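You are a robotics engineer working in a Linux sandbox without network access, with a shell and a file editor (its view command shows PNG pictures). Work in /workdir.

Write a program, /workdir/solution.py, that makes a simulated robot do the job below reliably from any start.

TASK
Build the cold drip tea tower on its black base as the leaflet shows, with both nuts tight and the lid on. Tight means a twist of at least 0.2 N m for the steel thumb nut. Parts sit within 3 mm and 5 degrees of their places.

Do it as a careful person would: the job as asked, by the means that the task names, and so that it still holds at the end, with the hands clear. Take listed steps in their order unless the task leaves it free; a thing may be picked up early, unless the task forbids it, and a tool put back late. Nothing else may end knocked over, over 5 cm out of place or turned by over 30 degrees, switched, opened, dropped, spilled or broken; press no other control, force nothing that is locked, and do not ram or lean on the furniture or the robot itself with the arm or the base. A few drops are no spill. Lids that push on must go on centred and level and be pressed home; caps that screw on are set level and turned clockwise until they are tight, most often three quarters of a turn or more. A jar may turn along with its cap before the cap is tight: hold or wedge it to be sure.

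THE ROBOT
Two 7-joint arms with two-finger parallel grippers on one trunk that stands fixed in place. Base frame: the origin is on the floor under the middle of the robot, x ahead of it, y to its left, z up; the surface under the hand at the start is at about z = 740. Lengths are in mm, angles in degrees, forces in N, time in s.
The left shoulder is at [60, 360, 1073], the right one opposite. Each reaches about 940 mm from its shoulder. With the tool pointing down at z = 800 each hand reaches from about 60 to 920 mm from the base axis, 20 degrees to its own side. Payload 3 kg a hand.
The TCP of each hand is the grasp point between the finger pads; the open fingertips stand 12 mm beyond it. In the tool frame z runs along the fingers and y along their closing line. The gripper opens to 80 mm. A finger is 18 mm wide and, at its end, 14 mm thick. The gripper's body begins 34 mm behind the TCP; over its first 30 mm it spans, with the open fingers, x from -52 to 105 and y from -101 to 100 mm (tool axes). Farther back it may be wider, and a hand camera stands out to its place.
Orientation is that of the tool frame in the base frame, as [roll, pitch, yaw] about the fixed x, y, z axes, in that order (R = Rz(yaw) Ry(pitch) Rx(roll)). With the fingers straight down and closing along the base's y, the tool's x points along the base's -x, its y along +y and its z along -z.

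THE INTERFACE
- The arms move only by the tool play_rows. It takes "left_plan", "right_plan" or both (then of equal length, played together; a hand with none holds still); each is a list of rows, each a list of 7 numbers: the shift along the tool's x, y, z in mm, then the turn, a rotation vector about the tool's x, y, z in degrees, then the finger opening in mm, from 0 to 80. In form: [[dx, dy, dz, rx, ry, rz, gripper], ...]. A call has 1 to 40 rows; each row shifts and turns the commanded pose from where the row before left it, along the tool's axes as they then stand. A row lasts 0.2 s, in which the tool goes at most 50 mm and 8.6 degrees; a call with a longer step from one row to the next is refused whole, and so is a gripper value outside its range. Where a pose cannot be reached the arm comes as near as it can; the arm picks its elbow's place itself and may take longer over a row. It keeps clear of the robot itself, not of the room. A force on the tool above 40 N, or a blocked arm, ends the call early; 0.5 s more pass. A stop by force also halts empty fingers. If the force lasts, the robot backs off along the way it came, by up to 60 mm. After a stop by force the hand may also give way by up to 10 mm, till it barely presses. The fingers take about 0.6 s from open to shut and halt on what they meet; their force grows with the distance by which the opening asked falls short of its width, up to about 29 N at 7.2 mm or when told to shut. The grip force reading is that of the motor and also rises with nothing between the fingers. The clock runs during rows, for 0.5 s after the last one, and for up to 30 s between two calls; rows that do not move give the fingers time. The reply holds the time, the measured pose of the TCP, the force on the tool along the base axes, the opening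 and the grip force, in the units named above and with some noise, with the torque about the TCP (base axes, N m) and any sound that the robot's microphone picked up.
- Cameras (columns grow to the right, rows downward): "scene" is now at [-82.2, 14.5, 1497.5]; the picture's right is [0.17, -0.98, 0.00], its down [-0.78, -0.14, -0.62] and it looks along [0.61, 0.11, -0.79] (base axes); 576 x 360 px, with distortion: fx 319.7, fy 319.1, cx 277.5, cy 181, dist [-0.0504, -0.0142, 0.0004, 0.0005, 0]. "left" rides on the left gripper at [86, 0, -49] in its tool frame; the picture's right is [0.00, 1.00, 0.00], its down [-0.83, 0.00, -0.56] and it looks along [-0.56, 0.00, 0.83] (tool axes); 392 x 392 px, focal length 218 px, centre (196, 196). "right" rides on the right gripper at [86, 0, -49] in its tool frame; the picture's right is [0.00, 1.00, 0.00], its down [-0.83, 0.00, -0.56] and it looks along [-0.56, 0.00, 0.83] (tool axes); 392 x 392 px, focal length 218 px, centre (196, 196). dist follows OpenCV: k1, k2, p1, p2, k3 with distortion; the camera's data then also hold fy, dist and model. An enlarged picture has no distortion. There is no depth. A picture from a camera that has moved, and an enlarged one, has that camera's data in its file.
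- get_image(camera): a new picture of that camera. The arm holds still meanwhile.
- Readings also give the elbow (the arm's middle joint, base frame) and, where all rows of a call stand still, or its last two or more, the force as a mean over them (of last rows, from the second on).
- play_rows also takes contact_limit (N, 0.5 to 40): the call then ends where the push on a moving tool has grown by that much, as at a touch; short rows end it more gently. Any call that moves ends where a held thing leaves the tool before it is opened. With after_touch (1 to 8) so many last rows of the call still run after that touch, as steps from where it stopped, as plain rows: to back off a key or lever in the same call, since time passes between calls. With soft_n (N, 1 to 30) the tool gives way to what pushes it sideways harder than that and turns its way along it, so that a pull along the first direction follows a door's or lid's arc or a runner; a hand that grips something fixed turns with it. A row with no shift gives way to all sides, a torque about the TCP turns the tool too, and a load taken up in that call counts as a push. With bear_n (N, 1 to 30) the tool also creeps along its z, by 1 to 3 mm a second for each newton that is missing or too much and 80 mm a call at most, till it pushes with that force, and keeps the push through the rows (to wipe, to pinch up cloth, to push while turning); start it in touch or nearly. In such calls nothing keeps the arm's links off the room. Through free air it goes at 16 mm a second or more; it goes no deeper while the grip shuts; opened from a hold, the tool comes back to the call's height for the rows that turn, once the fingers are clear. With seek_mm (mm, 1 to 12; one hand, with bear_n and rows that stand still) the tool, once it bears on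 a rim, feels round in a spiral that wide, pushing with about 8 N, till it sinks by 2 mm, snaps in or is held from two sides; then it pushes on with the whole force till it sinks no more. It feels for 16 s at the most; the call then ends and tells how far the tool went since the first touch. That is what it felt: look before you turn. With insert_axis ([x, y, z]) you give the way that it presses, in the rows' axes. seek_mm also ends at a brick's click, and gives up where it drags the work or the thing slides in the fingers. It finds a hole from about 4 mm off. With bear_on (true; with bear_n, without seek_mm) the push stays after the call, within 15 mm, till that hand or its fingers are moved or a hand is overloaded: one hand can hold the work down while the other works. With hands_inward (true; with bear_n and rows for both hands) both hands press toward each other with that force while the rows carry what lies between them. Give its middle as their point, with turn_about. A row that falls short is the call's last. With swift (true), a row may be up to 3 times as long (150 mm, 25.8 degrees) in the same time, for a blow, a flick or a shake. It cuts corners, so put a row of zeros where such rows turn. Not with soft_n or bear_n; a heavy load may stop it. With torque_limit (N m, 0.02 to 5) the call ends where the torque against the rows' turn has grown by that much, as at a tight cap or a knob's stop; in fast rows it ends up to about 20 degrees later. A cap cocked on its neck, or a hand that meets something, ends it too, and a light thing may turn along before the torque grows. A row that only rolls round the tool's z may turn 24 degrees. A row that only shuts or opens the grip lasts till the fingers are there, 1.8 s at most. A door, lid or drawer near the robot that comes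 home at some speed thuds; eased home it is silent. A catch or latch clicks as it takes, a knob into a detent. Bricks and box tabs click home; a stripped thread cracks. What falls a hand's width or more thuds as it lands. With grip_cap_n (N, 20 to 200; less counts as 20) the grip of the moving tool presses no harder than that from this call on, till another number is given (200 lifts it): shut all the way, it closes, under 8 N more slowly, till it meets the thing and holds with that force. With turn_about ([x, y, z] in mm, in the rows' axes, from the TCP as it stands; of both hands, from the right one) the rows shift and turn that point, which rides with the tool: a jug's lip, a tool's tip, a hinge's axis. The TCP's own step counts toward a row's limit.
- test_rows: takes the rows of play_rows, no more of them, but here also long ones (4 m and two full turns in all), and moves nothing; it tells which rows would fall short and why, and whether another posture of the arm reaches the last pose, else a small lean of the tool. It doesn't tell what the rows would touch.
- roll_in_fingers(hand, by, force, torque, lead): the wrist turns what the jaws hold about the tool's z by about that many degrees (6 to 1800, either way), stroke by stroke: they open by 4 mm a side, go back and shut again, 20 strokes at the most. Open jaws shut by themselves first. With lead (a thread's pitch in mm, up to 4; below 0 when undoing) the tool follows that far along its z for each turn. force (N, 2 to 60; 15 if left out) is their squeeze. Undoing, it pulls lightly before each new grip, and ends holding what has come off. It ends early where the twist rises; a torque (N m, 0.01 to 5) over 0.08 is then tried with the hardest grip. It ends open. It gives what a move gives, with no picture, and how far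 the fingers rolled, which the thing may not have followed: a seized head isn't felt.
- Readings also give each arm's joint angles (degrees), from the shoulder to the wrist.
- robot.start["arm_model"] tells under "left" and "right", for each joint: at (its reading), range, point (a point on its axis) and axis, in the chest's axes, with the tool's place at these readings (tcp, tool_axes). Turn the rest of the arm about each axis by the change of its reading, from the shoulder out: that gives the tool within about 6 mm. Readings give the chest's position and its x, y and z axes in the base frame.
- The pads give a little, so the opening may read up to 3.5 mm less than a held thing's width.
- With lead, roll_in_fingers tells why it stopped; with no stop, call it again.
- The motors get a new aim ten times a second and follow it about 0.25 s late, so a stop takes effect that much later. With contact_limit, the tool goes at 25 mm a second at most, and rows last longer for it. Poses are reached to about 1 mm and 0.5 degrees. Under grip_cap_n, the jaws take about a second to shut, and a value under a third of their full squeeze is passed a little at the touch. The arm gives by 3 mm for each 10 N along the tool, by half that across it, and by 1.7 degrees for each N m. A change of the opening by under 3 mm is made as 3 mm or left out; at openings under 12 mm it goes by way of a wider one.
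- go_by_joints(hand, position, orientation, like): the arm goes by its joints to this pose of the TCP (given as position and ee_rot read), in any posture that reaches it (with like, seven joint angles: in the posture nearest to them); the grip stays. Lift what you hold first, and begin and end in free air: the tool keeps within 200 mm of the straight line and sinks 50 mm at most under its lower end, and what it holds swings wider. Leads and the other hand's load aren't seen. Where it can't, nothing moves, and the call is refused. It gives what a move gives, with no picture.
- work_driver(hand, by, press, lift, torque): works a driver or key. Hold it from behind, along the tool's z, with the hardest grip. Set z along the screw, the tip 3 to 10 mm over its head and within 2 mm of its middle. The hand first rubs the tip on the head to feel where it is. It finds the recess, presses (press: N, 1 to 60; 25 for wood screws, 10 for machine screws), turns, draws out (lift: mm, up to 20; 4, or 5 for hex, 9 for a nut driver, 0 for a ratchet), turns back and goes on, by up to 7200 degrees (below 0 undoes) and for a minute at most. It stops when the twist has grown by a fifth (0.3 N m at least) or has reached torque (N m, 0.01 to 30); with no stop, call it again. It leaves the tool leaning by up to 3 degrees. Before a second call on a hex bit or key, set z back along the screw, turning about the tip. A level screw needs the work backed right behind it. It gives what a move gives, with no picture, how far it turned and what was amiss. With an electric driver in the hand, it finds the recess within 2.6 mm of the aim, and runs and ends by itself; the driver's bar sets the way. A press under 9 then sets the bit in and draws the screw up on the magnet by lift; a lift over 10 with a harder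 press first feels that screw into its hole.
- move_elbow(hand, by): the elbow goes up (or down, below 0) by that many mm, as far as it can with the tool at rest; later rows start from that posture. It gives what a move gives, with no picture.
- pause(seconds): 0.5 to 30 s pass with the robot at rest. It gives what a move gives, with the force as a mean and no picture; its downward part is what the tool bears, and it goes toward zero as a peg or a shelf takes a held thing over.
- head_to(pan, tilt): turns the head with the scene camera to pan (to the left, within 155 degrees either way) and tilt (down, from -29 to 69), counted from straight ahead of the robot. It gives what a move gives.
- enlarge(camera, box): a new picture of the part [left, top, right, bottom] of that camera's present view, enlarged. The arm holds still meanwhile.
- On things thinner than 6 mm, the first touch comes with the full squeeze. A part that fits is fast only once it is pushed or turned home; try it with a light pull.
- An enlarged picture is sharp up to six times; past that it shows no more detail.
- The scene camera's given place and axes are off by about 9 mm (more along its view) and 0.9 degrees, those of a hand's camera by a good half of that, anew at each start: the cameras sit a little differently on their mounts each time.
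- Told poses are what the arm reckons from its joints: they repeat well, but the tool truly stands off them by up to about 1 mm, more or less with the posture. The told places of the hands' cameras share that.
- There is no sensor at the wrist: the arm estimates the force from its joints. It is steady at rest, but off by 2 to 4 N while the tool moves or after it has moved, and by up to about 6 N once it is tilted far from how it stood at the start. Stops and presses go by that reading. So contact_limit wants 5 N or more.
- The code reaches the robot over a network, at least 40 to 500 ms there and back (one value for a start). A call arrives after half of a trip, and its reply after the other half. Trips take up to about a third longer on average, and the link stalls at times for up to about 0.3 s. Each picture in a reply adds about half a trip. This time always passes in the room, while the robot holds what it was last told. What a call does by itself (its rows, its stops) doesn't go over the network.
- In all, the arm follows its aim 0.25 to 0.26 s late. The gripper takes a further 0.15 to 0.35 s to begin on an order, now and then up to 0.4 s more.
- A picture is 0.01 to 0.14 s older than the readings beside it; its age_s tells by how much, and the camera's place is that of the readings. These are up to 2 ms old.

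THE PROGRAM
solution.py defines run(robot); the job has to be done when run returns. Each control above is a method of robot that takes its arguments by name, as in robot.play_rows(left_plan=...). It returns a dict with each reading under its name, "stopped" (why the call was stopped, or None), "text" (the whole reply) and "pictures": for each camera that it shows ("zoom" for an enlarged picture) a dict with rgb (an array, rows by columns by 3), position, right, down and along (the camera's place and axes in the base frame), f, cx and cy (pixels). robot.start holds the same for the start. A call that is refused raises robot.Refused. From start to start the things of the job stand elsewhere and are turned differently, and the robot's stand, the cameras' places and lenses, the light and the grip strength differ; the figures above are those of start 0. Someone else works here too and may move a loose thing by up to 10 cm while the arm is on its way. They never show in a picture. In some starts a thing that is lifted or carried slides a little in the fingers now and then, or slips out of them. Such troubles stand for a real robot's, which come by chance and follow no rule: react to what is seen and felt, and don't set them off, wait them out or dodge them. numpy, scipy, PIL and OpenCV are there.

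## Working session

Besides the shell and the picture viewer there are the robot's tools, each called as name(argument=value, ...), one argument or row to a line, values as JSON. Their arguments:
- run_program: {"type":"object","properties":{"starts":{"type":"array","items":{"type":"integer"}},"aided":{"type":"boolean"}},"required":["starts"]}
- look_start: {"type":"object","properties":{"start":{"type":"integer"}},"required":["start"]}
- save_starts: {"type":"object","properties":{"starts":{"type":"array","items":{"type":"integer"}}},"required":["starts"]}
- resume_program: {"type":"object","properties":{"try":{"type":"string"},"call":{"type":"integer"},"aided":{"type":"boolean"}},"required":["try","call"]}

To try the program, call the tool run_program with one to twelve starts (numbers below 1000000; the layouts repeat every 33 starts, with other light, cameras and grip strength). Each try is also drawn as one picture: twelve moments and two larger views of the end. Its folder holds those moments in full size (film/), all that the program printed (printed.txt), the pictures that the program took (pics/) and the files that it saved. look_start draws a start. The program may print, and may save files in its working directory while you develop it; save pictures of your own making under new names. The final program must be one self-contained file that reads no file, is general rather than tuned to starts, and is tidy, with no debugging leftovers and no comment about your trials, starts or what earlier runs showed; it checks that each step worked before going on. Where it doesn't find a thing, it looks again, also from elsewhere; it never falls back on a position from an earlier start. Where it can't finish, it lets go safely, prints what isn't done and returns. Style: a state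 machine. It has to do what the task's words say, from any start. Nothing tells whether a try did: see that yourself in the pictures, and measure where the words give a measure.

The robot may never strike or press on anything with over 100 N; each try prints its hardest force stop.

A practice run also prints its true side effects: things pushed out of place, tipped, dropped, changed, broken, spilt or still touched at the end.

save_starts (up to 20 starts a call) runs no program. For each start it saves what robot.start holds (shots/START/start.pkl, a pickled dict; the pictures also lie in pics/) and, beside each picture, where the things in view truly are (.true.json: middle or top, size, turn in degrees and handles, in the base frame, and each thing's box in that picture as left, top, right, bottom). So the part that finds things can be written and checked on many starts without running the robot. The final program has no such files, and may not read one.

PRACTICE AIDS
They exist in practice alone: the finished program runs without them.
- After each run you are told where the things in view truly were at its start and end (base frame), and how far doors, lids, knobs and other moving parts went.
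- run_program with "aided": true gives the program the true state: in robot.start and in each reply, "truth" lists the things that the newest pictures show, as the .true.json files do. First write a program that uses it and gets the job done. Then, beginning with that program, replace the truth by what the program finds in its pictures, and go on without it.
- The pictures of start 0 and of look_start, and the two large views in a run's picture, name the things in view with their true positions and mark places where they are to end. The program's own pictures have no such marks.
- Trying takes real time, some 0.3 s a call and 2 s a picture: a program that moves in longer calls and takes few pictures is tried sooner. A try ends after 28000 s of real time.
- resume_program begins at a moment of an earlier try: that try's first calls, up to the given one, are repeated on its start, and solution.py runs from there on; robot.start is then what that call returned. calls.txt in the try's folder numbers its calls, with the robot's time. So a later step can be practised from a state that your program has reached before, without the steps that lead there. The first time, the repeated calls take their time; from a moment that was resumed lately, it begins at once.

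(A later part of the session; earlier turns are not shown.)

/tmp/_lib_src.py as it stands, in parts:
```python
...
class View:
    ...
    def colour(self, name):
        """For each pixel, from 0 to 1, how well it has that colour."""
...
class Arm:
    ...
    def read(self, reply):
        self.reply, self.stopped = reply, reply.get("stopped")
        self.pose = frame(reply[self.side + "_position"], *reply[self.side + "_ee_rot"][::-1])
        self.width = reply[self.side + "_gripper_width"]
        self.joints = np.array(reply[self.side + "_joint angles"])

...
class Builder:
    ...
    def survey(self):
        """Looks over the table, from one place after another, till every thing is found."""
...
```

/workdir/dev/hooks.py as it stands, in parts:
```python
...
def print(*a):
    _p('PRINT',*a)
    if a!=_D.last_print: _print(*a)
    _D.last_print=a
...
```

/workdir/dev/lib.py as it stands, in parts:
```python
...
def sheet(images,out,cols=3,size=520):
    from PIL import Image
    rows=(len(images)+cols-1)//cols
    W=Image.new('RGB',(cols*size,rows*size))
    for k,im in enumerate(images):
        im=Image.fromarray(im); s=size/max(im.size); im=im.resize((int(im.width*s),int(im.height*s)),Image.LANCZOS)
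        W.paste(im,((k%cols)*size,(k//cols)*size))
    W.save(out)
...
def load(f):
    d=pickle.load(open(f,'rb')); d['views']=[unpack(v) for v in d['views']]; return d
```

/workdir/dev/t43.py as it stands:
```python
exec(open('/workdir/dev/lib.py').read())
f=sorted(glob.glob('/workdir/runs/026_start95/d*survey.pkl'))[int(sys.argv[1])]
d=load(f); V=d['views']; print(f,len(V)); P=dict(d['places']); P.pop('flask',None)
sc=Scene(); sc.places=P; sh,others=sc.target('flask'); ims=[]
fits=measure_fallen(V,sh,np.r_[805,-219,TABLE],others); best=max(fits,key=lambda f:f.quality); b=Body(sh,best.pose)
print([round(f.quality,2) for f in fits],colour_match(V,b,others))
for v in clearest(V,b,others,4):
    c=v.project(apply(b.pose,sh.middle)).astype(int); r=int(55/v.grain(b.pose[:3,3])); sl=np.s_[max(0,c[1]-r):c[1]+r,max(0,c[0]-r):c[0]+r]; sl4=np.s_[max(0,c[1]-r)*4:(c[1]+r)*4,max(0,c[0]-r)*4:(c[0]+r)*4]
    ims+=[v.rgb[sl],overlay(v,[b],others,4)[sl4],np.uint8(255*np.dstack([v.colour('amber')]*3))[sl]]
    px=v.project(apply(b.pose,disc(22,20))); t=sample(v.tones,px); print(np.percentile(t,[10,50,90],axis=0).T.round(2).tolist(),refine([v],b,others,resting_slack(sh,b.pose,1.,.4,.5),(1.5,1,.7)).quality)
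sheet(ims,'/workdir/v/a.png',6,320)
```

```bash
cd /workdir; export OMP_NUM_THREADS=1; python3 dev/t43.py 7; grep -v '^  ' runs/026_start95/log.txt | head -120 | cut -c1-200
```

```text
/workdir/runs/026_start95/d048_survey.pkl 40
[np.float64(0.15), np.float64(0.25), np.float64(0.35), np.float64(0.23)] 0.28080073
[[0.31, 0.33, 0.37], [-0.99, -0.94, -0.76], [-0.56, -0.54, -0.49]] 0.4125592501969856
[[0.27, 0.35, 0.44], [-0.97, -0.95, -0.59], [-0.59, -0.56, -0.41]] 0.42193741548984703
[[0.26, 0.31, 0.45], [-0.98, -0.91, -0.71], [-0.56, -0.51, -0.47]] 0.4208326099418838
[[0.2, 0.27, 0.43], [-1.1, -0.99, -0.79], [-0.58, -0.52, -0.48]] 0.29438819343279327
[   0.0 c0] STATE park flask cpu 0 pics 0
[   1.4 c1]     rows4 l [622.3, 296.4, 1064.8] [180.0, 0.0, -180.0] F [-0.8, -1.0, 1.5] M [0.15, -0.11, -0.06] w 79.9 j [4, 3, 2, 115, 0, 61, 6]  
[   2.4 c2]     rows2 r [552.1, -201.5, 1094.0] [180.0, 0.0, 180.0] F [0.4, 0.0, -1.0] M [0.02, 0.02, -0.06] w 79.9 j [12, -6, 6, 122, 1, 64, 17]  
[   2.4 c2]   route left 3 top 1220
[   3.7 c3]     go_by_joints l [622.2, 296.5, 1220.6] [180.0, 0.1, -180.0] F [0.4, -1.9, 0.7] M [0.33, -0.03, -0.04] w 79.9 j [4, 1, 2, 96, 0, 84, 6]  
[   5.9 c4]     go_by_joints l [344.1, 527.7, 1219.7] [180.0, 0.0, -180.0] F [-1.1, -1.1, 0.3] M [0.08, -0.09, 0.01] w 79.9 j [-30, -41, 0, 134, 0, 87, -31]  
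[   6.7 c5]     go_by_joints l [340.3, 524.9, 1219.5] [180.0, 0.0, -180.0] F [-0.4, -1.4, 1.1] M [0.21, 0.0, -0.02] w 79.9 j [-30, -42, 0, 135, 0, 87, -30]  
[   6.7 c5]   route right 3 top 1220
[   8.0 c6]     go_by_joints r [551.7, -201.8, 1219.9] [180.0, 0.1, 180.0] F [0.9, -0.1, -1.0] M [0.18, 0.07, 0.04] w 79.9 j [12, -8, 6, 106, 1, 82, 17]  
[  10.3 c7]     go_by_joints r [344.0, -527.4, 1219.8] [180.0, 0.0, 179.9] F [0.1, -0.8, 0.6] M [0.08, 0.1, 0.07] w 79.9 j [-31, -41, 0, 134, 0, 87, -31]  
[  11.1 c8]     go_by_joints r [340.4, -525.3, 1219.9] [180.0, 0.0, 180.0] F [-0.4, 0.5, 1.1] M [0.02, 0.03, 0.08] w 79.9 j [-31, -42, 0, 135, 0, 87, -30]  
[  11.1 c8] STATE find_base flask cpu 0 pics 0
[  12.3 c10] STATE calibrate flask cpu 1 pics 1
[  12.3 c10]   route left 4 top 1220
[  13.7 c11]     go_by_joints l [344.4, 527.6, 1220.0] [180.0, 0.0, 179.9] F [-2.4, 0.5, 1.5] M [0.09, -0.3, -0.04] w 79.9 j [-30, -41, 0, 134, 0, 87, -30]  
[  15.5 c12]     go_by_joints l [434.3, 355.3, 1219.3] [-179.9, -0.1, 164.3] F [-1.5, -1.1, 1.5] M [0.26, -0.05, -0.1] w 79.9 j [1, -33, 0, 129, 0, 84, -15]  
[  17.2 c13]     go_by_joints l [414.7, 137.5, 1219.8] [-179.9, 0.0, 148.1] F [-1.0, -0.6, 0.8] M [0.18, -0.04, -0.09] w 79.9 j [31, -25, 1, 123, 0, 83, 0]  
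[  18.3 c14]     go_by_joints l [414.1, 138.5, 1130.3] [180.0, -0.1, 148.1] F [-0.2, -1.3, 1.3] M [0.28, -0.1, -0.08] w 79.9 j [30, -25, 1, 135, 1, 70, 0]  
[  18.3 c16]   calibrate 1 [523.84  60.52 740.  ] yaw 86.26 lean 0.00 miss 0.16 [ 0.01  1.57 -2.3 ] [-0.13  0.2   0.13]
[  18.3 c16]   route left 3 top 1130
[  21.5 c17]     go_by_joints l [449.2, 172.3, 1130.3] [-180.0, -0.2, -142.1] F [-2.1, -1.6, 0.1] M [0.39, -0.15, -0.01] w 79.9 j [26, -22, 0, 133, 0, 69, 64]  
[  22.5 c18]     go_by_joints l [448.9, 172.3, 1069.4] [-180.0, -0.2, -142.2] F [-2.6, -0.6, 2.7] M [0.19, -0.16, -0.08] w 79.9 j [26, -20, 0, 140, 0, 60, 63]  
[  22.5 c19]   calibrate 2 [525.85  62.49 740.  ] yaw 86.29 lean 0.00 miss 0.24 [ 2.74  2.19 -1.58] [-0.09  0.16  0.11]
[  22.5 c19]   route left 3 top 1070
[  25.0 c20]     go_by_joints l [529.2, -74.0, 1070.0] [180.0, -0.2, 178.1] F [-1.5, -0.6, 2.0] M [0.2, -0.29, -0.11] w 79.9 j [43, 16, 0, 97, 0, 67, 41]  
[  25.0 c21]   calibrate 3 [526.55  63.06 740.  ] yaw 86.69 lean 0.00 miss 0.23 [ 2.22  2.47 -1.46] [-0.08  0.38 -0.14]
[  25.0 c21]   route left 3 top 1070
[  27.8 c22]     go_by_joints l [553.5, 27.8, 1070.5] [-179.8, 0.0, 117.9] F [0.0, -0.7, 0.5] M [0.34, 0.05, -0.04] w 79.9 j [32, 8, 2, 108, 0, 64, -28]  
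[  28.6 c23]     go_by_joints l [553.7, 27.7, 1049.7] [-179.8, 0.0, 118.0] F [-1.2, -1.6, -0.1] M [0.41, -0.05, -0.13] w 79.9 j [32, 9, 2, 110, 0, 61, -28]  
[  28.6 c24]   calibrate 4 [526.33  63.44 740.  ] yaw 86.72 lean 0.00 miss 0.20 [ 2.5   2.46 -1.52] [-0.05  0.36 -0.14]
[  28.6 c24]   route left 3 top 1070
[  29.9 c25]     go_by_joints l [553.4, 27.8, 1070.3] [-179.8, 0.0, 118.0] F [-1.0, -1.4, 1.8] M [0.41, -0.12, -0.03] w 79.9 j [32, 8, 2, 108, 0, 64, -28]  
[  32.1 c26]     go_by_joints l [650.9, -8.8, 1070.2] [-179.9, 0.2, 58.0] F [0.0, -0.4, 1.0] M [-0.01, 0.07, 0.05] w 79.9 j [31, 27, 1, 81, 0, 72, -90]  
[  32.1 c27]   calibrate 5 [526.28  63.41 740.  ] yaw 86.72 lean 0.00 miss 0.23 [ 2.55  2.35 -1.47] [-0.03  0.37 -0.14]
[  32.1 c27]   route left 3 top 1070
[  34.9 c28]     go_by_joints l [479.9, 191.2, 1069.4] [-179.9, -0.1, 23.0] F [-0.6, -0.7, 0.8] M [0.17, -0.01, 0.03] w 79.9 j [23, -16, -1, 136, 0, 60, -135]  
[  34.9 c29]   calibrate 6 [526.34  63.36 740.  ] yaw 86.75 lean 0.00 miss 0.22 [ 2.38  2.46 -1.51] [-0.01  0.39 -0.15]
[  34.9 c29]   route left 4 top 1220
[  36.6 c30]     go_by_joints l [479.9, 191.2, 1220.3] [-179.9, -0.2, 23.1] F [-1.5, -1.2, 1.5] M [0.19, 0.03, -0.13] w 79.9 j [23, -19, -1, 117, -1, 82, -135]  
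[  38.6 c31]     go_by_joints l [449.9, 389.9, 1220.1] [179.8, 0.2, 101.5] F [-1.4, -0.1, 0.6] M [0.19, -0.09, -0.04] w 79.9 j [-2, -30, -2, 127, -1, 84, -82]  
[  40.6 c32]     go_by_joints l [343.9, 528.2, 1220.3] [-179.9, 0.0, 180.0] F [-0.8, -0.4, 2.7] M [0.31, -0.04, -0.08] w 79.9 j [-30, -41, 0, 134, 0, 87, -30]  
[  41.4 c33]     go_by_joints l [340.1, 525.4, 1219.9] [-179.9, 0.0, -179.9] F [0.0, -1.5, -0.2] M [0.31, 0.03, 0.0] w 79.9 j [-30, -42, 0, 135, 0, 87, -30]  
[  41.4 c33]   route right 4 top 1220
[  42.2 c34]     go_by_joints r [344.4, -527.9, 1220.0] [180.0, 0.0, 180.0] F [0.0, 0.9, 1.7] M [-0.06, 0.1, 0.03] w 79.9 j [-31, -41, 0, 134, 0, 87, -30]  
[  44.0 c35]     go_by_joints r [467.4, -317.9, 1219.6] [-179.9, 0.1, -159.0] F [0.3, -1.2, -0.9] M [0.19, -0.02, 0.1] w 79.9 j [6, -27, 0, 124, 0, 83, -15]  
[  46.6 c36]     go_by_joints r [421.9, -31.7, 1220.3] [180.0, 0.1, -137.9] F [2.2, -2.0, 0.2] M [0.11, 0.35, 0.03] w 79.9 j [40, -13, 2, 111, 0, 82, 0]  
[  47.7 c37]     go_by_joints r [422.3, -32.2, 1129.9] [180.0, 0.0, -137.9] F [-1.8, -0.1, -0.9] M [0.17, -0.07, 0.11] w 79.9 j [40, -12, 2, 124, 0, 69, 0]  
[  47.7 c39]   sight_base q 0.19
[  47.7 c39]   route right 3 top 1130
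[  51.6 c40]     go_by_joints r [461.8, -57.9, 1130.3] [-179.9, 0.1, 152.2] F [0.4, 2.0, -0.1] M [-0.14, 0.07, -0.03] w 79.9 j [35, -10, 2, 121, 0, 69, 65]  
[  52.6 c41]     go_by_joints r [461.7, -57.9, 1069.4] [-179.9, 0.1, 152.2] F [0.1, -1.0, -1.6] M [0.14, -0.01, 0.02] w 79.9 j [34, -7, 2, 127, 0, 60, 65]  
[  52.6 c43]   sight_base q 0.15
[  52.6 c43]   route right 3 top 1070
[  55.9 c44]     go_by_joints r [496.9, 198.0, 1069.7] [179.9, -0.1, -167.7] F [1.1, -0.1, -1.2] M [0.0, 0.13, 0.05] w 79.9 j [51, 30, 2, 76, -1, 74, 40]  
[  55.9 c46]   calibrate 1 [526.44  64.06 740.  ] yaw 86.11 lean 0.00 miss 0.36 [ 0.04 -1.96  2.87] [-0.13 -0.65 -0.44]
[  55.9 c46]   route right 3 top 1070
[  59.3 c47]     go_by_joints r [539.2, 102.6, 1070.1] [179.7, 0.0, -107.9] F [-0.6, 1.6, 1.4] M [-0.05, -0.13, 0.01] w 79.9 j [42, 21, 2, 90, 0, 69, -28]  
[  60.1 c48]     go_by_joints r [539.1, 103.2, 1050.4] [179.8, 0.0, -108.0] F [0.7, 0.4, 0.3] M [-0.01, 0.05, 0.02] w 79.9 j [42, 22, 2, 92, 0, 66, -28]  
[  60.1 c49]   sight_base q 0.69
[  60.1 c49]   calibrate 2 [525.65  62.08 740.  ] yaw 86.73 lean 0.00 miss 0.44 [-2.83 -3.39  5.2 ] [-0.06 -0.63 -0.31]
[  60.1 c49]   route right 3 top 1070
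[  61.5 c50]     go_by_joints r [539.0, 103.2, 1070.5] [179.7, 0.0, -108.0] F [-0.3, -0.6, -1.7] M [0.1, 0.04, 0.04] w 79.9 j [42, 21, 2, 90, 0, 69, -28]  
[  63.7 c51]     go_by_joints r [628.5, 155.6, 1069.5] [179.7, 0.0, -47.9] F [1.1, -2.3, -1.0] M [0.24, 0.04, 0.06] w 79.9 j [41, 49, 2, 45, -2, 87, -89]  
[  63.7 c52]   calibrate 3 [523.72  64.05 740.  ] yaw 85.77 lean 0.00 miss 0.45 [ 0.73 -2.46  6.08] [ 0.05 -1.21  0.48]
[  63.7 c52]   route right 3 top 1070
[  67.1 c53]     go_by_joints r [495.6, -71.0, 1070.3] [-179.9, 0.1, -12.8] F [1.9, -0.5, -1.3] M [0.21, 0.29, 0.03] w 79.9 j [31, -4, 2, 124, 0, 61, -134]  
[  67.1 c54]   sight_base q 0.69
[  67.1 c54]   calibrate 4 [526.28  63.23 740.  ] yaw 86.65 lean 0.00 miss 0.49 [-2.24 -2.14  5.98] [ 0.12 -0.66 -0.32]
[  67.1 c54] STATE survey flask cpu 6 pics 17
[  67.1 c54]   route right 3 top 1230
[  68.8 c55]     go_by_joints r [495.7, -71.0, 1230.0] [-179.9, 0.1, -12.8] F [0.4, -0.8, -0.6] M [0.0, 0.12, 0.08] w 79.9 j [31, -7, 2, 103, 0, 84, -134]  
[  73.1 c56]     go_by_joints r [470.0, -220.3, 1229.9] [179.8, -15.1, 180.0] F [0.9, 1.1, 0.4] M [0.06, 0.04, -0.02] w 79.9 j [16, -13, 0, 107, 5, 100, 17]  
[  73.1 c60]   route right 3 top 1230
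[  75.8 c61]     go_by_joints r [344.1, -527.5, 1229.7] [179.9, 0.1, -179.8] F [-0.3, 0.2, -1.0] M [-0.02, -0.01, -0.01] w 79.9 j [-31, -41, 0, 133, 0, 88, -31]  
[  76.6 c62]     go_by_joints r [339.9, -524.8, 1220.2] [179.9, 0.1, -179.8] F [-0.5, -1.0, 0.2] M [0.19, -0.09, 0.09] w 79.9 j [-30, -42, 0, 135, 0, 87, -31]  
[  76.6 c62]   route left 3 top 1230
[  77.5 c63]     go_by_joints l [344.5, 527.8, 1230.4] [-179.9, 0.0, -179.9] F [-0.7, -0.2, -0.2] M [0.26, 0.25, 0.15] w 79.9 j [-30, -41, 0, 132, 0, 88, -30]  
[  80.4 c64]     go_by_joints l [470.1, 220.8, 1229.9] [180.0, -14.9, 179.8] F [-1.5, 0.3, 1.2] M [0.22, -0.04, -0.05] w 79.9 j [16, -13, 0, 108, 4, 100, 17]  
[  80.4 c68]   accept find blue glass True q [0.82] col 0.60 [316.86 255.06 740.02] yaw 0.00 lean 0.00 moved  | truth-est [ 0.14 -0.07 -0.22] yaw -176.0 tilt 0
[  80.4 c68]   accept find green glass True q [0.58] col 0.98 [911.57 223.53 739.23] yaw 0.00 lean 0.00 moved  | truth-est [-0.57 -0.53  0.62] yaw -101.0 tilt 0
[  80.4 c68]   accept find flask True q [0.45] col 0.45 [ 836.02 -159.01  740.02] yaw -0.00 lean 0.00 moved  | truth-est [ 0.98  0.01 -0.02] yaw -23.0 tilt 0
[  80.4 c68]   accept find pale shelf True q [0.68] col 0.49 [797.5   27.65 738.73] yaw 13.38 lean 0.00 moved  | truth-est [-0.5   0.35  1.27] yaw 13.0 tilt 0
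[  80.4 c68]   accept find dark shelf True q [0.81] col 0.50 [649.87 -60.24 738.9 ] yaw 86.39 lean 0.00 moved  | truth-est [-0.87  0.24  1.1 ] yaw -94.0 tilt 0
[  80.4 c68]   accept find lid True q [0.79] col 0.58 [329.52 -41.19 738.66] yaw 0.00 lean 0.00 moved  | truth-est [0.48 0.19 1.09] yaw 116.0 tilt 0
[  80.4 c68]   accept sieve no fits
[  80.4 c68]   accept find first nut True q [0.87] col 0.48 [310.87  60.93 739.05] yaw -1.19 lean 0.00 moved  | truth-est [0.13 0.07 0.95] yaw -175.0 tilt 0
[  80.4 c68]   accept second nut no fits
[  80.4 c68]   leaflet [613.23 283.52 741.38] yaw -0.10 lean 0.04 | truth-est [-0.2  -0.59 -0.88] yaw 0.0 tilt 0
[  80.4 c68]   route left 3 top 1230
[ 101.9 c69]     go_by_joints l [344.1, 528.1, 1229.8] [-179.9, -0.1, 179.8] F [-0.5, -0.2, 1.3] M [0.06, 0.14, 0.0] w 79.9 j [-31, -41, 0, 132, 0, 88, -31]  
[ 102.8 c70]     go_by_joints l [339.6, 525.5, 1220.3] [-179.9, -0.2, 179.8] F [-2.2, -1.2, 1.6] M [0.14, 0.0, 0.01] w 79.9 j [-30, -42, 0, 135, 0, 88, -31]  
[ 102.8 c70]   route right 4 top 1220
[ 103.7 c71]     go_by_joints r [343.9, -526.9, 1220.4] [179.9, 0.1, -179.8] F [0.3, 0.4, 0.2] M [0.03, 0.06, 0.0] w 79.9 j [-30, -41, 0, 134, 0, 87, -31]  
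[ 106.1 c72]     go_by_joints r [532.2, -409.1, 1221.1] [179.8, -7.3, -180.0] F [0.3, 0.2, -1.3] M [0.03, -0.03, 0.03] w 79.9 j [-6, -11, 0, 107, 0, 91, -6]  
[ 108.4 c73]     go_by_joints r [646.2, -161.5, 1220.5] [180.0, -14.9, 179.9] F [2.1, -0.9, -1.1] M [0.16, 0.22, 0.01] w 79.9 j [17, 25, 0, 59, 5, 110, 18]  
[ 109.6 c74]     go_by_joints r [679.7, -150.5, 1120.4] [180.0, -14.9, 179.9] F [0.9, 0.4, -1.4] M [0.13, 0.14, 0.04] w 79.9 j [17, 30, 0, 67, 4, 97, 17]  
[ 109.6 c78]   route right 4 top 1220
[ 112.2 c79]     go_by_joints r [647.3, -161.3, 1219.6] [180.0, -14.9, 179.9] F [1.3, -0.4, -2.9] M [0.19, 0.29, 0.0] w 79.9 j [17, 26, 0, 59, 4, 110, 18]  
[ 114.3 c80]     go_by_joints r [532.0, -409.8, 1219.8] [179.7, -7.4, 179.8] F [1.4, -2.0, -0.7] M [0.25, 0.21, 0.03] w 79.9 j [-5, -11, -1, 107, -1, 91, -5]  
[ 116.1 c81]     go_by_joints r [343.7, -527.7, 1219.9] [179.9, 0.0, 180.0] F [1.2, 0.2, -1.1] M [0.17, 0.16, 0.0] w 79.9 j [-30, -41, 0, 134, 0, 87, -30]  
[ 117.0 c82]     go_by_joints r [340.2, -525.1, 1219.7] [179.9, -0.1, 180.0] F [2.0, 0.0, -0.9] M [0.18, 0.26, 0.04] w 79.9 j [-30, -42, 0, 135, 0, 87, -30]  
[ 117.0 c82]   route left 4 top 1220
[ 118.6 c83]     go_by_joints l [344.1, 527.7, 1220.2] [-179.9, -0.2, 179.8] F [-0.6, -1.2, 1.3] M [0.04, 0.05, -0.14] w 79.9 j [-30, -41, 0, 134, 0, 87, -31]  
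[ 120.4 c84]     go_by_joints l [532.6, 408.9, 1220.2] [-179.9, -7.7, 179.8] F [-0.4, -1.3, -0.4] M [0.31, 0.11, -0.07] w 79.9 j [-7, -10, 1, 107, 0, 91, -6]  
[ 122.6 c85]     go_by_joints l [647.6, 161.0, 1219.9] [179.9, -15.0, -179.8] F [-2.0, -0.4, 1.3] M [0.22, -0.23, 0.0] w 79.9 j [16, 26, 2, 59, 4, 110, 19]  
[ 123.6 c86]     go_by_joints l [680.1, 149.9, 1119.4] [-180.0, -15.1, -179.8] F [-2.4, -1.3, 1.9] M [0.27, -0.38, -0.06] w 79.9 j [16, 30, 2, 67, 4, 98, 18]  
[ 123.6 c90]   accept sieve no fits
[ 123.6 c90]   accept second nut no fits
[ 123.6 c90]   leaflet [613.23 283.52 741.38] yaw -0.10 lean 0.04 | truth-est [-0.2  -0.59 -0.88] yaw 0.0 tilt 0
[ 123.6 c90]   route left 4 top 1220
[ 131.5 c91]     go_by_joints l [646.8, 160.7, 1220.0] [180.0, -14.8, -179.7] F [-1.9, -0.7, 1.3] M [0.21, 0.05, -0.01] w 79.9 j [16, 25, 2, 59, 4, 110, 19]  
[ 134.4 c92]     go_by_joints l [533.2, 408.2, 1220.2] [-180.0, -7.5, -179.7] F [-1.1, -2.3, 0.3] M [0.24, -0.01, -0.09] w 79.9 j [-4, -10, -1, 107, -1, 91, -5]  
[ 136.0 c93]     go_by_joints l [344.3, 527.4, 1219.9] [-179.8, 0.0, -179.8] F [-1.3, -1.2, 1.0] M [0.21, 0.05, 0.16] w 79.9 j [-31, -41, 0, 134, 0, 87, -30]  
[ 137.0 c94]     go_by_joints l [340.5, 524.3, 1219.7] [-179.8, -0.1, -179.8] F [-0.9, -1.2, 1.7] M [0.13, 0.01, 0.02] w 79.9 j [-31, -42, 0, 135, 0, 87, -30]  
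[ 137.0 c94]   route right 3 top 1220
[ 137.9 c95]     go_by_joints r [344.2, -526.9, 1219.6] [179.9, -0.1, 180.0] F [0.2, 0.0, -0.6] M [0.19, 0.0, 0.06] w 79.9 j [-30, -41, 0, 134, 0, 87, -30]  
[ 139.8 c96]     go_by_joints r [389.0, -328.9, 1219.4] [179.9, -5.1, -120.0] F [-0.2, -0.5, -1.5] M [0.14, -0.01, -0.01] w 79.9 j [8, -39, 0, 132, -4, 90, -52]  
[ 141.0 c97]     go_by_joints r [380.3, -329.9, 1119.5] [179.8, -5.0, -120.1] F [0.1, -0.5, -0.6] M [0.08, 0.06, 0.04] w 79.9 j [8, -41, -1, 148, -4, 76, -51]  
[ 141.0 c101]   route right 3 top 1220
[ 142.8 c102]     go_by_joints r [388.6, -328.7, 1219.8] [179.9, -4.9, -120.1] F [1.8, 0.3, -3.1] M [0.13, 0.28, -0.01] w 79.9 j [9, -39, -1, 132, -4, 90, -52]  
```

View /workdir/v/a.png

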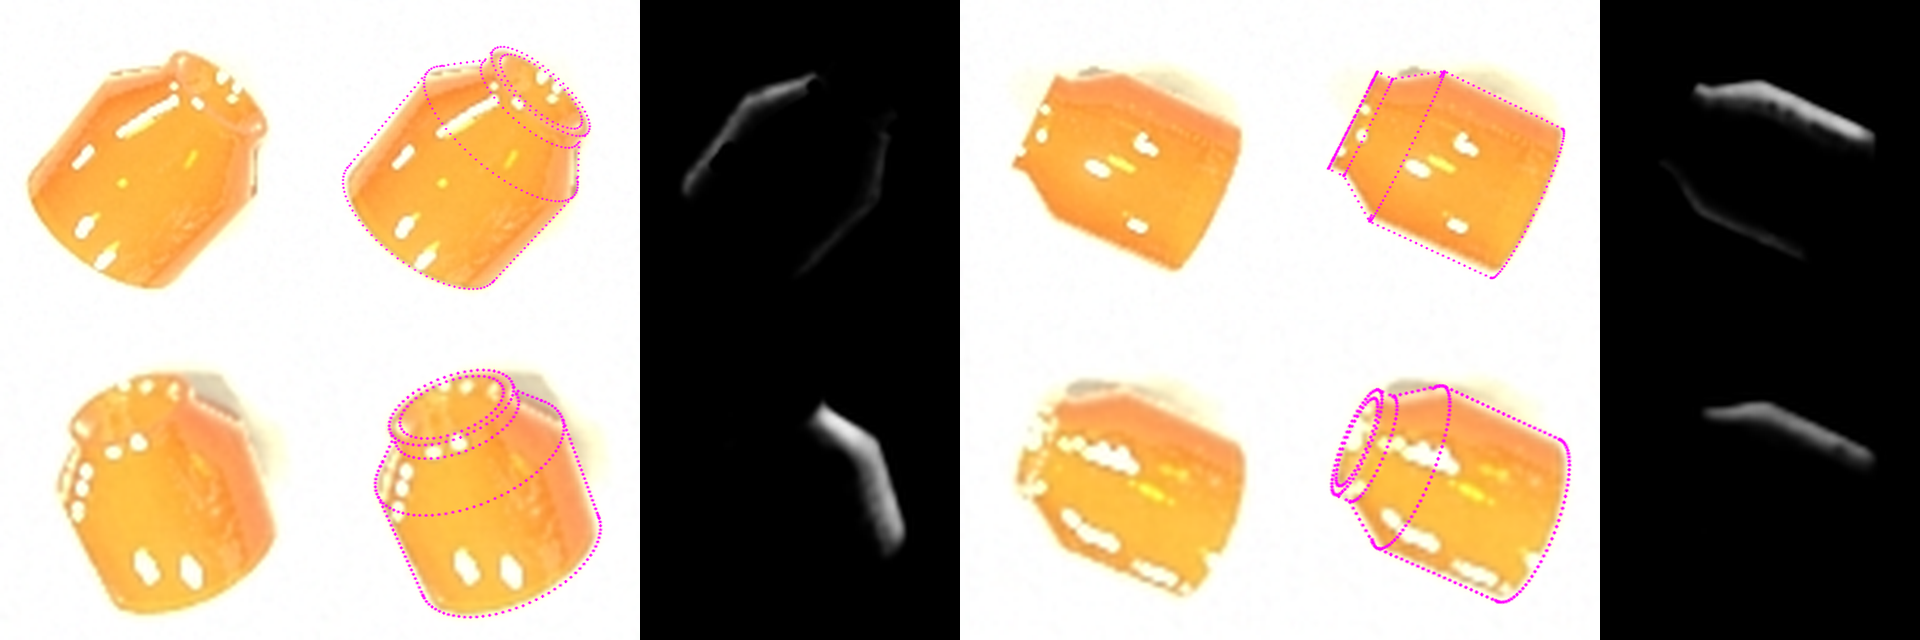

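```bash
cd /workdir; export OMP_NUM_THREADS=1; cat > dev/t44.py <<'E'
exec(open('/workdir/dev/lib.py').read())
d=load('/workdir/runs/026_start95/d048_survey.pkl'); V=d['views']
print(np.round(V[0].camera.tints,2)[:12].tolist())
ims=[]
for v in V[:8]+V[16:20]:
    ims+=[v.rgb,np.uint8(255*np.dstack([v.colour('amber'),v.colour('table'),v.colour('steel')]))]
sheet(ims,'/workdir/v/a.png',6,320)
for f in sorted(glob.glob('/workdir/runs/*/d*survey.pkl')):
    r=f.split('/')[3]
    if r in globals().setdefault('seen',set()): continue
    seen.add(r)
    try: d=pickle.load(open(f,'rb'))
    except Exception as e: print(r,e); continue
    c=np.mean([(v['rgb']>=250).reshape(-1,3).mean(0) for v in d['views']],0); print(r,c.round(2),end=' | ')
E
python3 dev/t44.py
```

```text
[[0.01, -0.19], [0.0, -0.12], [0.0, -0.04], [0.0, -0.0], [0.0, -0.0], [0.0, -0.0], [0.0, -0.0], [-0.0, -0.0], [0.0, -0.0], [0.0, -0.0], [-0.0, -0.0], [0.0, -0.0]]
009_start16 [0. 0. 0.] | 010_start0 [0. 0. 0.] | 010_start16 [0. 0. 0.] | 010_start3 [0. 0. 0.] | 011_start0 [0. 0. 0.] | 011_start1 [0. 0. 0.] | 011_start10 [0.04 0.   0.  ] | 011_start11 [0. 0. 0.] | 011_start12 [0. 0. 0.] | 011_start2 [0. 0. 0.] | 011_start4 [0. 0. 0.] | 011_start5 [0. 0. 0.] | 011_start6 [0. 0. 0.] | 011_start8 [0. 0. 0.] | 011_start9 [0. 0. 0.] | 014_start33 [0. 0. 0.] | 014_start34 [0. 0. 0.] | 016_start35 [0. 0. 0.] | 016_start36 [0. 0. 0.] | 016_start37 [0. 0. 0.] | 016_start38 [0. 0. 0.] | 016_start39 [0. 0. 0.] | 016_start40 [0. 0. 0.] | 017_start41 [0. 0. 0.] | 017_start42 [0. 0. 0.] | 017_start43 [0. 0. 0.] | 017_start44 [0. 0. 0.] | 017_start45 [0. 0. 0.] | 017_start46 [0. 0. 0.] | 019_start46 [0. 0. 0.] | 020_start47 [0. 0. 0.] | 020_start48 [0. 0. 0.] | 020_start49 [0. 0. 0.] | 020_start50 [0. 0. 0.] | 020_start51 [0.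 0. 0.] | 020_start52 [0. 0. 0.] | 020_start53 [0. 0. 0.] | 020_start54 [0. 0. 0.] | 020_start55 [0. 0. 0.] | 020_start56 [0. 0. 0.] | 020_start57 [0. 0. 0.] | 020_start58 [0. 0. 0.] | 021_start59 [0. 0. 0.] | 021_start60 [0. 0. 0.] | 021_start61 [0. 0. 0.] | 021_start62 [0. 0. 0.] | 021_start63 [0. 0. 0.] | 021_start64 [0. 0. 0.] | 021_start65 [0. 0. 0.] | 021_start66 [0. 0. 0.] | 021_start67 [0. 0. 0.] | 021_start68 [0. 0. 0.] | 021_start69 [0. 0. 0.] | 021_start70 [0. 0. 0.] | 024_start83 [0. 0. 0.] | 024_start84 [0. 0. 0.] | 024_start85 [0. 0. 0.] | 026_start72 [0. 0. 0.] | 026_start79 [0. 0. 0.] | 026_start81 [0. 0. 0.] | 026_start89 [0. 0. 0.] | 026_start90 [0. 0. 0.] | 026_start92 [0. 0. 0.] | 026_start95 [0.38 0.32 0.2 ] | 
```

View /workdir/v/a.png

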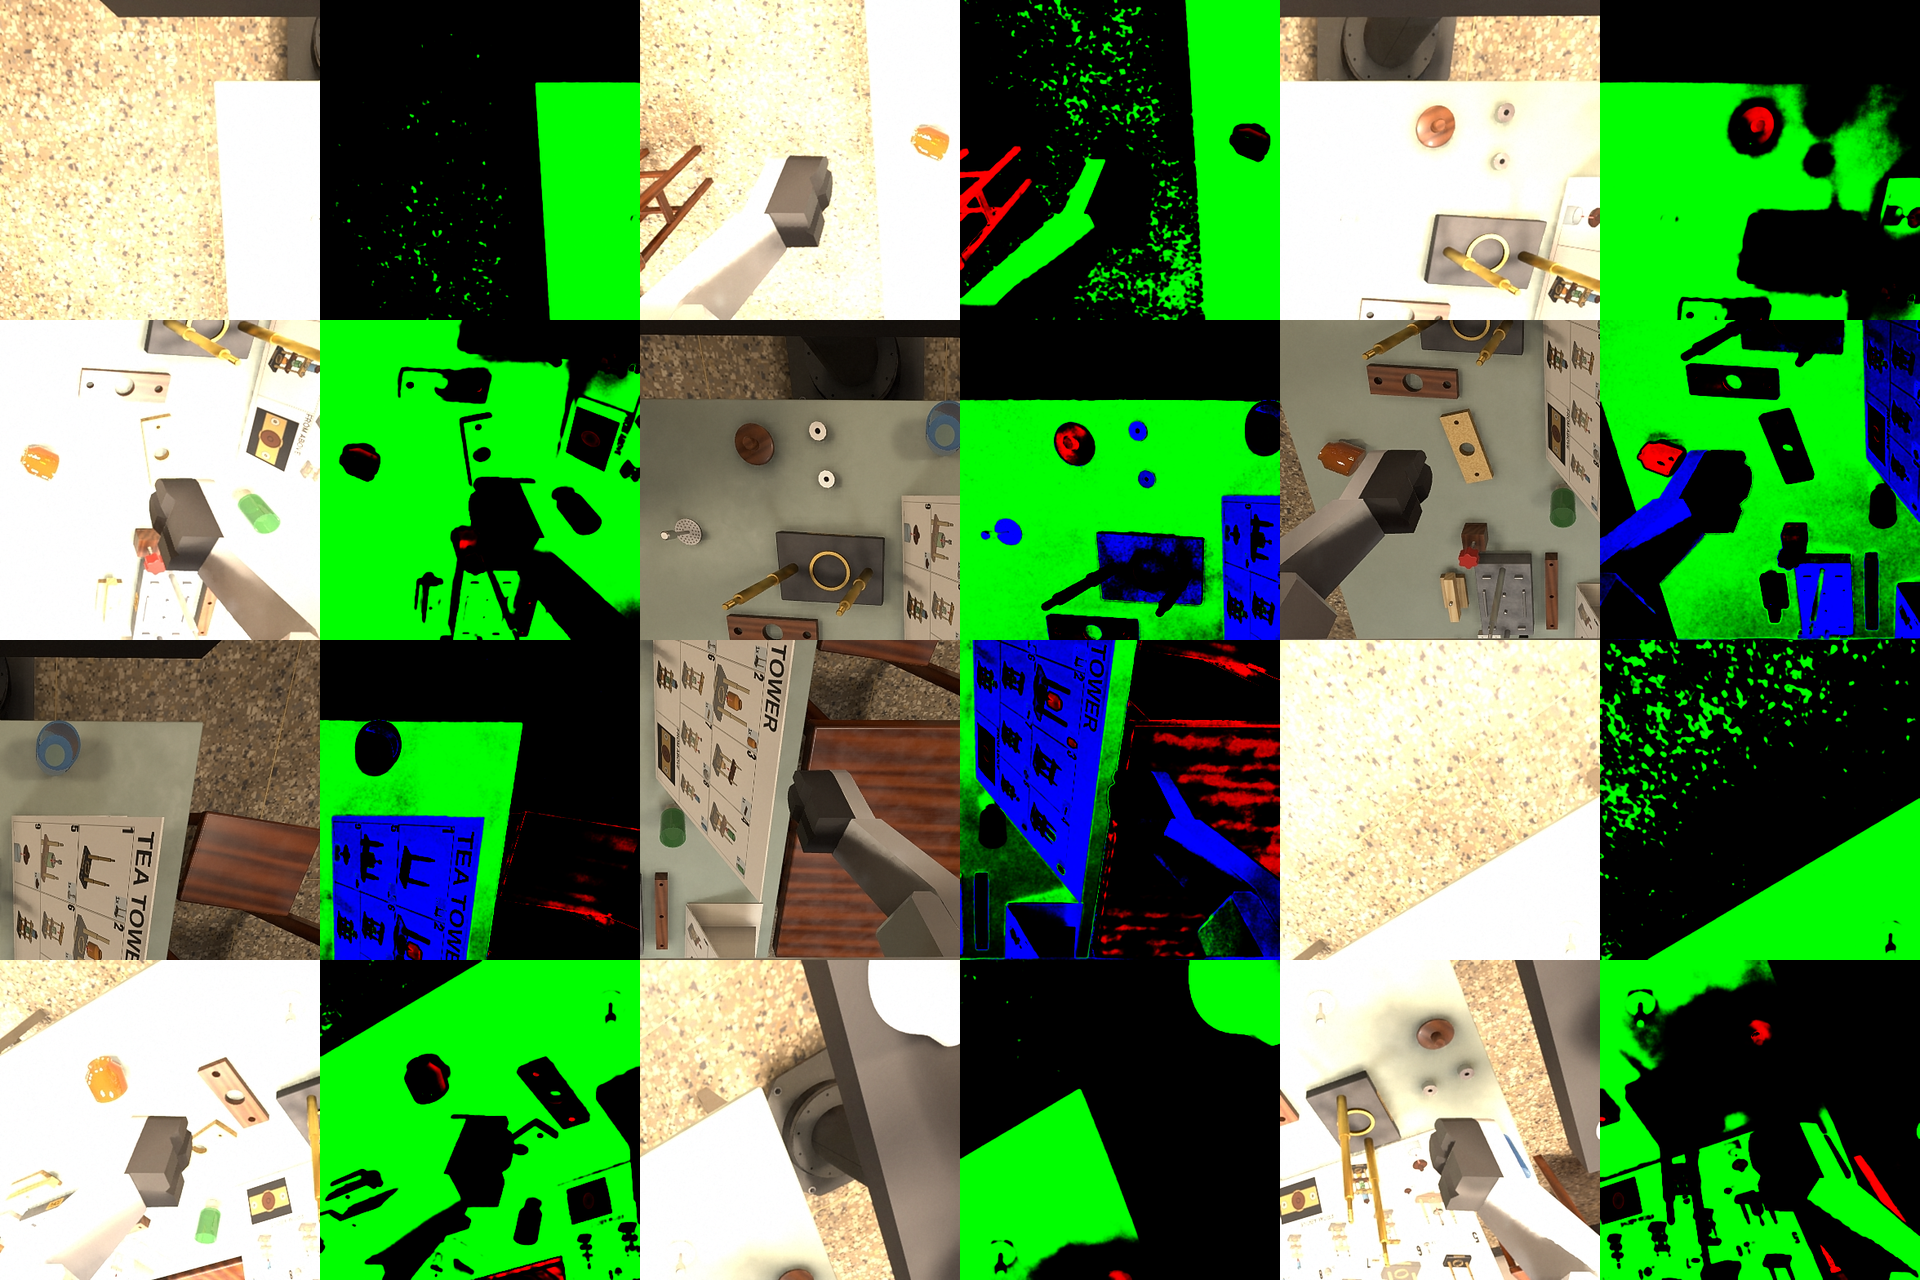

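save_starts(
  starts=[95,62,29,86,87,88,91,93,94,96,97,71,73,74,75,76,77,78,80,82],
)

```text
shots/95: start.pkl, pics/000_scene.true.json, pics/000_right.true.json, pics/000_left.true.json
shots/62: start.pkl, pics/000_scene.true.json, pics/000_right.true.json, pics/000_left.true.json
shots/29: start.pkl, pics/000_scene.true.json, pics/000_right.true.json, pics/000_left.true.json
shots/86: start.pkl, pics/000_scene.true.json, pics/000_right.true.json, pics/000_left.true.json
shots/87: start.pkl, pics/000_scene.true.json, pics/000_right.true.json, pics/000_left.true.json
shots/88: start.pkl, pics/000_scene.true.json, pics/000_right.true.json, pics/000_left.true.json
shots/91: start.pkl, pics/000_scene.true.json, pics/000_right.true.json, pics/000_left.true.json
shots/93: start.pkl, pics/000_scene.true.json, pics/000_right.true.json, pics/000_left.true.json
shots/94: start.pkl, pics/000_scene.true.json, pics/000_right.true.json, pics/000_left.true.json
shots/96: start.pkl, pics/000_scene.true.json, pics/000_right.true.json, pics/000_left.true.json
shots/97: start.pkl, pics/000_scene.true.json, pics/000_right.true.json, pics/000_left.true.json
shots/71: start.pkl, pics/000_scene.true.json, pics/000_right.true.json, pics/000_left.true.json
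shots/73: start.pkl, pics/000_scene.true.json, pics/000_right.true.json, pics/000_left.true.json
shots/74: start.pkl, pics/000_scene.true.json, pics/000_right.true.json, pics/000_left.true.json
shots/75: start.pkl, pics/000_scene.true.json, pics/000_right.true.json, pics/000_left.true.json
shots/76: start.pkl, pics/000_scene.true.json, pics/000_right.true.json, pics/000_left.true.json
shots/77: start.pkl, pics/000_scene.true.json, pics/000_right.true.json, pics/000_left.true.json
shots/78: start.pkl, pics/000_scene.true.json, pics/000_right.true.json, pics/000_left.true.json
shots/80: start.pkl, pics/000_scene.true.json, pics/000_right.true.json, pics/000_left.true.json
shots/82: start.pkl, pics/000_scene.true.json, pics/000_right.true.json, pics/000_left.true.json
```

```bash
cd /workdir; ls runs/026_start95 | grep -v -e '^d[0-9]' -e '^o[0-9]' -e '^s[0-9]' ; ls runs/025_start95; ls pics | head; cat runs/025_start95/printed.txt
```

```text
calls.txt
film.png
log.txt
printed.txt
solution.py
calls.txt
film.png
printed.txt
solution.py
lift, first nut: the part has left the fingers
approach, first nut: the left arm has no free way
lift, lid: the part has left the fingers
The tower is built.
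```

```bash
cd /workdir; export OMP_NUM_THREADS=1; cmp solution.py finals/v2.py && echo same; cat > dev/t45.py <<'E'
exec(open('/workdir/dev/lib.py').read())
rows=[]
for d in sorted(glob.glob('/workdir/shots/*'),key=lambda s:int(s.split('/')[-1])):
    s=pickle.load(open(d+'/start.pkl','rb'))
    rows.append((int(d.split('/')[-1]),[(int(np.median(s['pictures'][c]['rgb'])),round(float((s['pictures'][c]['rgb']>=250).mean()),2)) for c in('scene','left','right')]))
for r in rows: print(r)
ims=[]
for n in (95,62,29):
    s=pickle.load(open(f'/workdir/shots/{n}/start.pkl','rb')); ims+=[s['pictures'][c]['rgb'] for c in('scene','left','right')]
sheet(ims,'/workdir/v/a.png',3,400)
E
python3 dev/t45.py
```

```text
same
(0, [(119, 0.0), (118, 0.0), (118, 0.0)])
(1, [(99, 0.0), (111, 0.0), (112, 0.0)])
(2, [(104, 0.0), (126, 0.0), (121, 0.0)])
(3, [(139, 0.01), (132, 0.0), (132, 0.0)])
(4, [(96, 0.0), (132, 0.0), (123, 0.0)])
(5, [(109, 0.0), (104, 0.0), (128, 0.0)])
(6, [(134, 0.01), (132, 0.0), (117, 0.0)])
(7, [(114, 0.0), (109, 0.0), (134, 0.0)])
(8, [(93, 0.0), (102, 0.0), (142, 0.0)])
(9, [(99, 0.0), (124, 0.0), (107, 0.0)])
(10, [(114, 0.0), (149, 0.03), (131, 0.0)])
(11, [(98, 0.0), (116, 0.0), (104, 0.0)])
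(12, [(117, 0.0), (132, 0.0), (101, 0.0)])
(13, [(110, 0.0), (124, 0.0), (112, 0.0)])
(14, [(113, 0.0), (135, 0.0), (122, 0.0)])
(15, [(99, 0.0), (115, 0.0), (109, 0.0)])
(16, [(93, 0.0), (118, 0.0), (85, 0.0)])
(17, [(99, 0.0), (117, 0.0), (116, 0.0)])
(18, [(88, 0.0), (118, 0.0), (119, 0.0)])
(19, [(103, 0.0), (123, 0.0), (118, 0.0)])
(20, [(104, 0.0), (110, 0.0), (106, 0.0)])
(21, [(98, 0.0), (109, 0.0), (108, 0.0)])
(22, [(80, 0.0), (116, 0.0), (119, 0.0)])
(23, [(90, 0.0), (126, 0.0), (99, 0.0)])
(24, [(98, 0.0), (96, 0.0), (115, 0.0)])
(25, [(107, 0.0), (120, 0.0), (125, 0.0)])
(26, [(94, 0.0), (133, 0.0), (111, 0.0)])
(27, [(106, 0.0), (111, 0.0), (104, 0.0)])
(28, [(99, 0.0), (109, 0.0), (105, 0.0)])
(29, [(125, 0.0), (143, 0.0), (146, 0.0)])
(30, [(99, 0.0), (123, 0.0), (107, 0.0)])
(31, [(114, 0.0), (126, 0.0), (116, 0.0)])
(32, [(104, 0.0), (112, 0.0), (97, 0.0)])
(62, [(96, 0.0), (106, 0.0), (104, 0.0)])
(71, [(100, 0.0), (103, 0.0), (114, 0.0)])
(73, [(112, 0.0), (113, 0.0), (131, 0.0)])
(74, [(107, 0.0), (118, 0.0), (108, 0.0)])
(75, [(103, 0.0), (107, 0.0), (118, 0.0)])
(76, [(97, 0.0), (105, 0.0), (101, 0.0)])
(77, [(83, 0.0), (112, 0.0), (106, 0.0)])
(78, [(120, 0.0), (136, 0.0), (119, 0.0)])
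(80, [(140, 0.02), (131, 0.0), (137, 0.0)])
(82, [(101, 0.0), (138, 0.0), (109, 0.0)])
(86, [(112, 0.0), (129, 0.0), (131, 0.0)])
(87, [(96, 0.0), (125, 0.0), (112, 0.0)])
(88, [(111, 0.0), (112, 0.0), (109, 0.0)])
(91, [(94, 0.0), (147, 0.0), (110, 0.0)])
(93, [(112, 0.0), (134, 0.0), (127, 0.0)])
(94, [(107, 0.0), (145, 0.0), (135, 0.0)])
(95, [(114, 0.0), (107, 0.0), (254, 0.64)])
(96, [(115, 0.0), (148, 0.01), (128, 0.0)])
(97, [(106, 0.0), (111, 0.0), (103, 0.0)])
```

View /workdir/v/a.png

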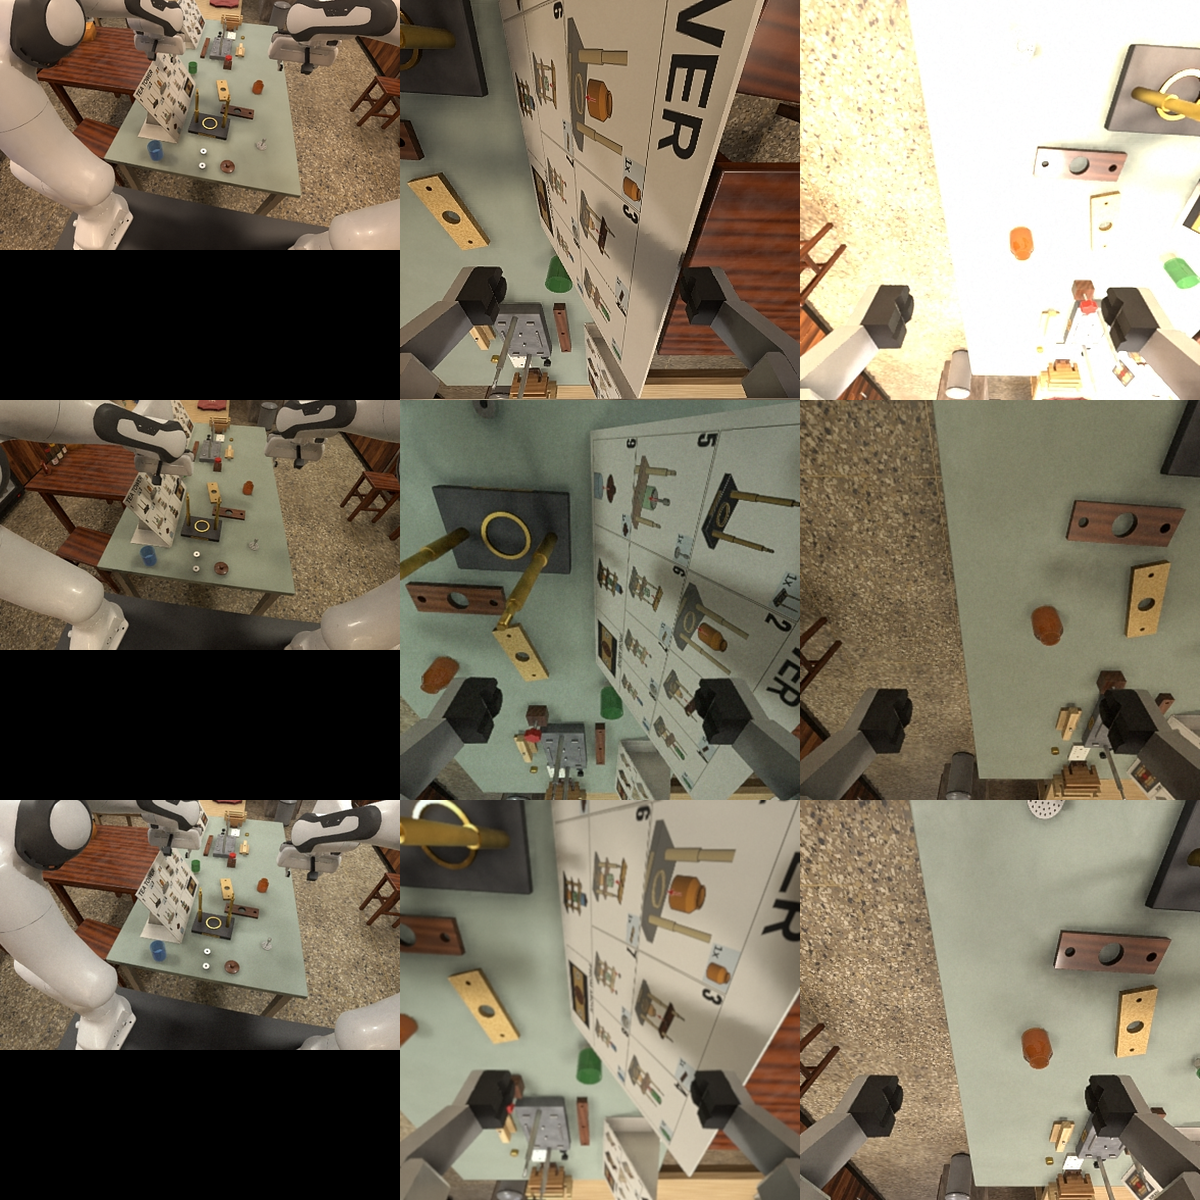

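save_starts(
  starts=[5000,5001,5002,5003,5004,5005,5006,5007,5008,5009,5010,5011,5012,5013,5014,5015,5016,5017,5018,5019],
)

```text
shots/5000: start.pkl, pics/000_scene.true.json, pics/000_right.true.json, pics/000_left.true.json
shots/5001: start.pkl, pics/000_scene.true.json, pics/000_right.true.json, pics/000_left.true.json
shots/5002: start.pkl, pics/000_scene.true.json, pics/000_right.true.json, pics/000_left.true.json
shots/5003: start.pkl, pics/000_scene.true.json, pics/000_right.true.json, pics/000_left.true.json
shots/5004: start.pkl, pics/000_scene.true.json, pics/000_right.true.json, pics/000_left.true.json
shots/5005: start.pkl, pics/000_scene.true.json, pics/000_right.true.json, pics/000_left.true.json
shots/5006: start.pkl, pics/000_scene.true.json, pics/000_right.true.json, pics/000_left.true.json
shots/5007: start.pkl, pics/000_scene.true.json, pics/000_right.true.json, pics/000_left.true.json
shots/5008: start.pkl, pics/000_scene.true.json, pics/000_right.true.json, pics/000_left.true.json
shots/5009: start.pkl, pics/000_scene.true.json, pics/000_right.true.json, pics/000_left.true.json
shots/5010: start.pkl, pics/000_scene.true.json, pics/000_right.true.json, pics/000_left.true.json
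shots/5011: start.pkl, pics/000_scene.true.json, pics/000_right.true.json, pics/000_left.true.json
shots/5012: start.pkl, pics/000_scene.true.json, pics/000_right.true.json, pics/000_left.true.json
shots/5013: start.pkl, pics/000_scene.true.json, pics/000_right.true.json, pics/000_left.true.json
shots/5014: start.pkl, pics/000_scene.true.json, pics/000_right.true.json, pics/000_left.true.json
shots/5015: start.pkl, pics/000_scene.true.json, pics/000_right.true.json, pics/000_left.true.json
shots/5016: start.pkl, pics/000_scene.true.json, pics/000_right.true.json, pics/000_left.true.json
shots/5017: start.pkl, pics/000_scene.true.json, pics/000_right.true.json, pics/000_left.true.json
shots/5018: start.pkl, pics/000_scene.true.json, pics/000_right.true.json, pics/000_left.true.json
shots/5019: start.pkl, pics/000_scene.true.json, pics/000_right.true.json, pics/000_left.true.json
```

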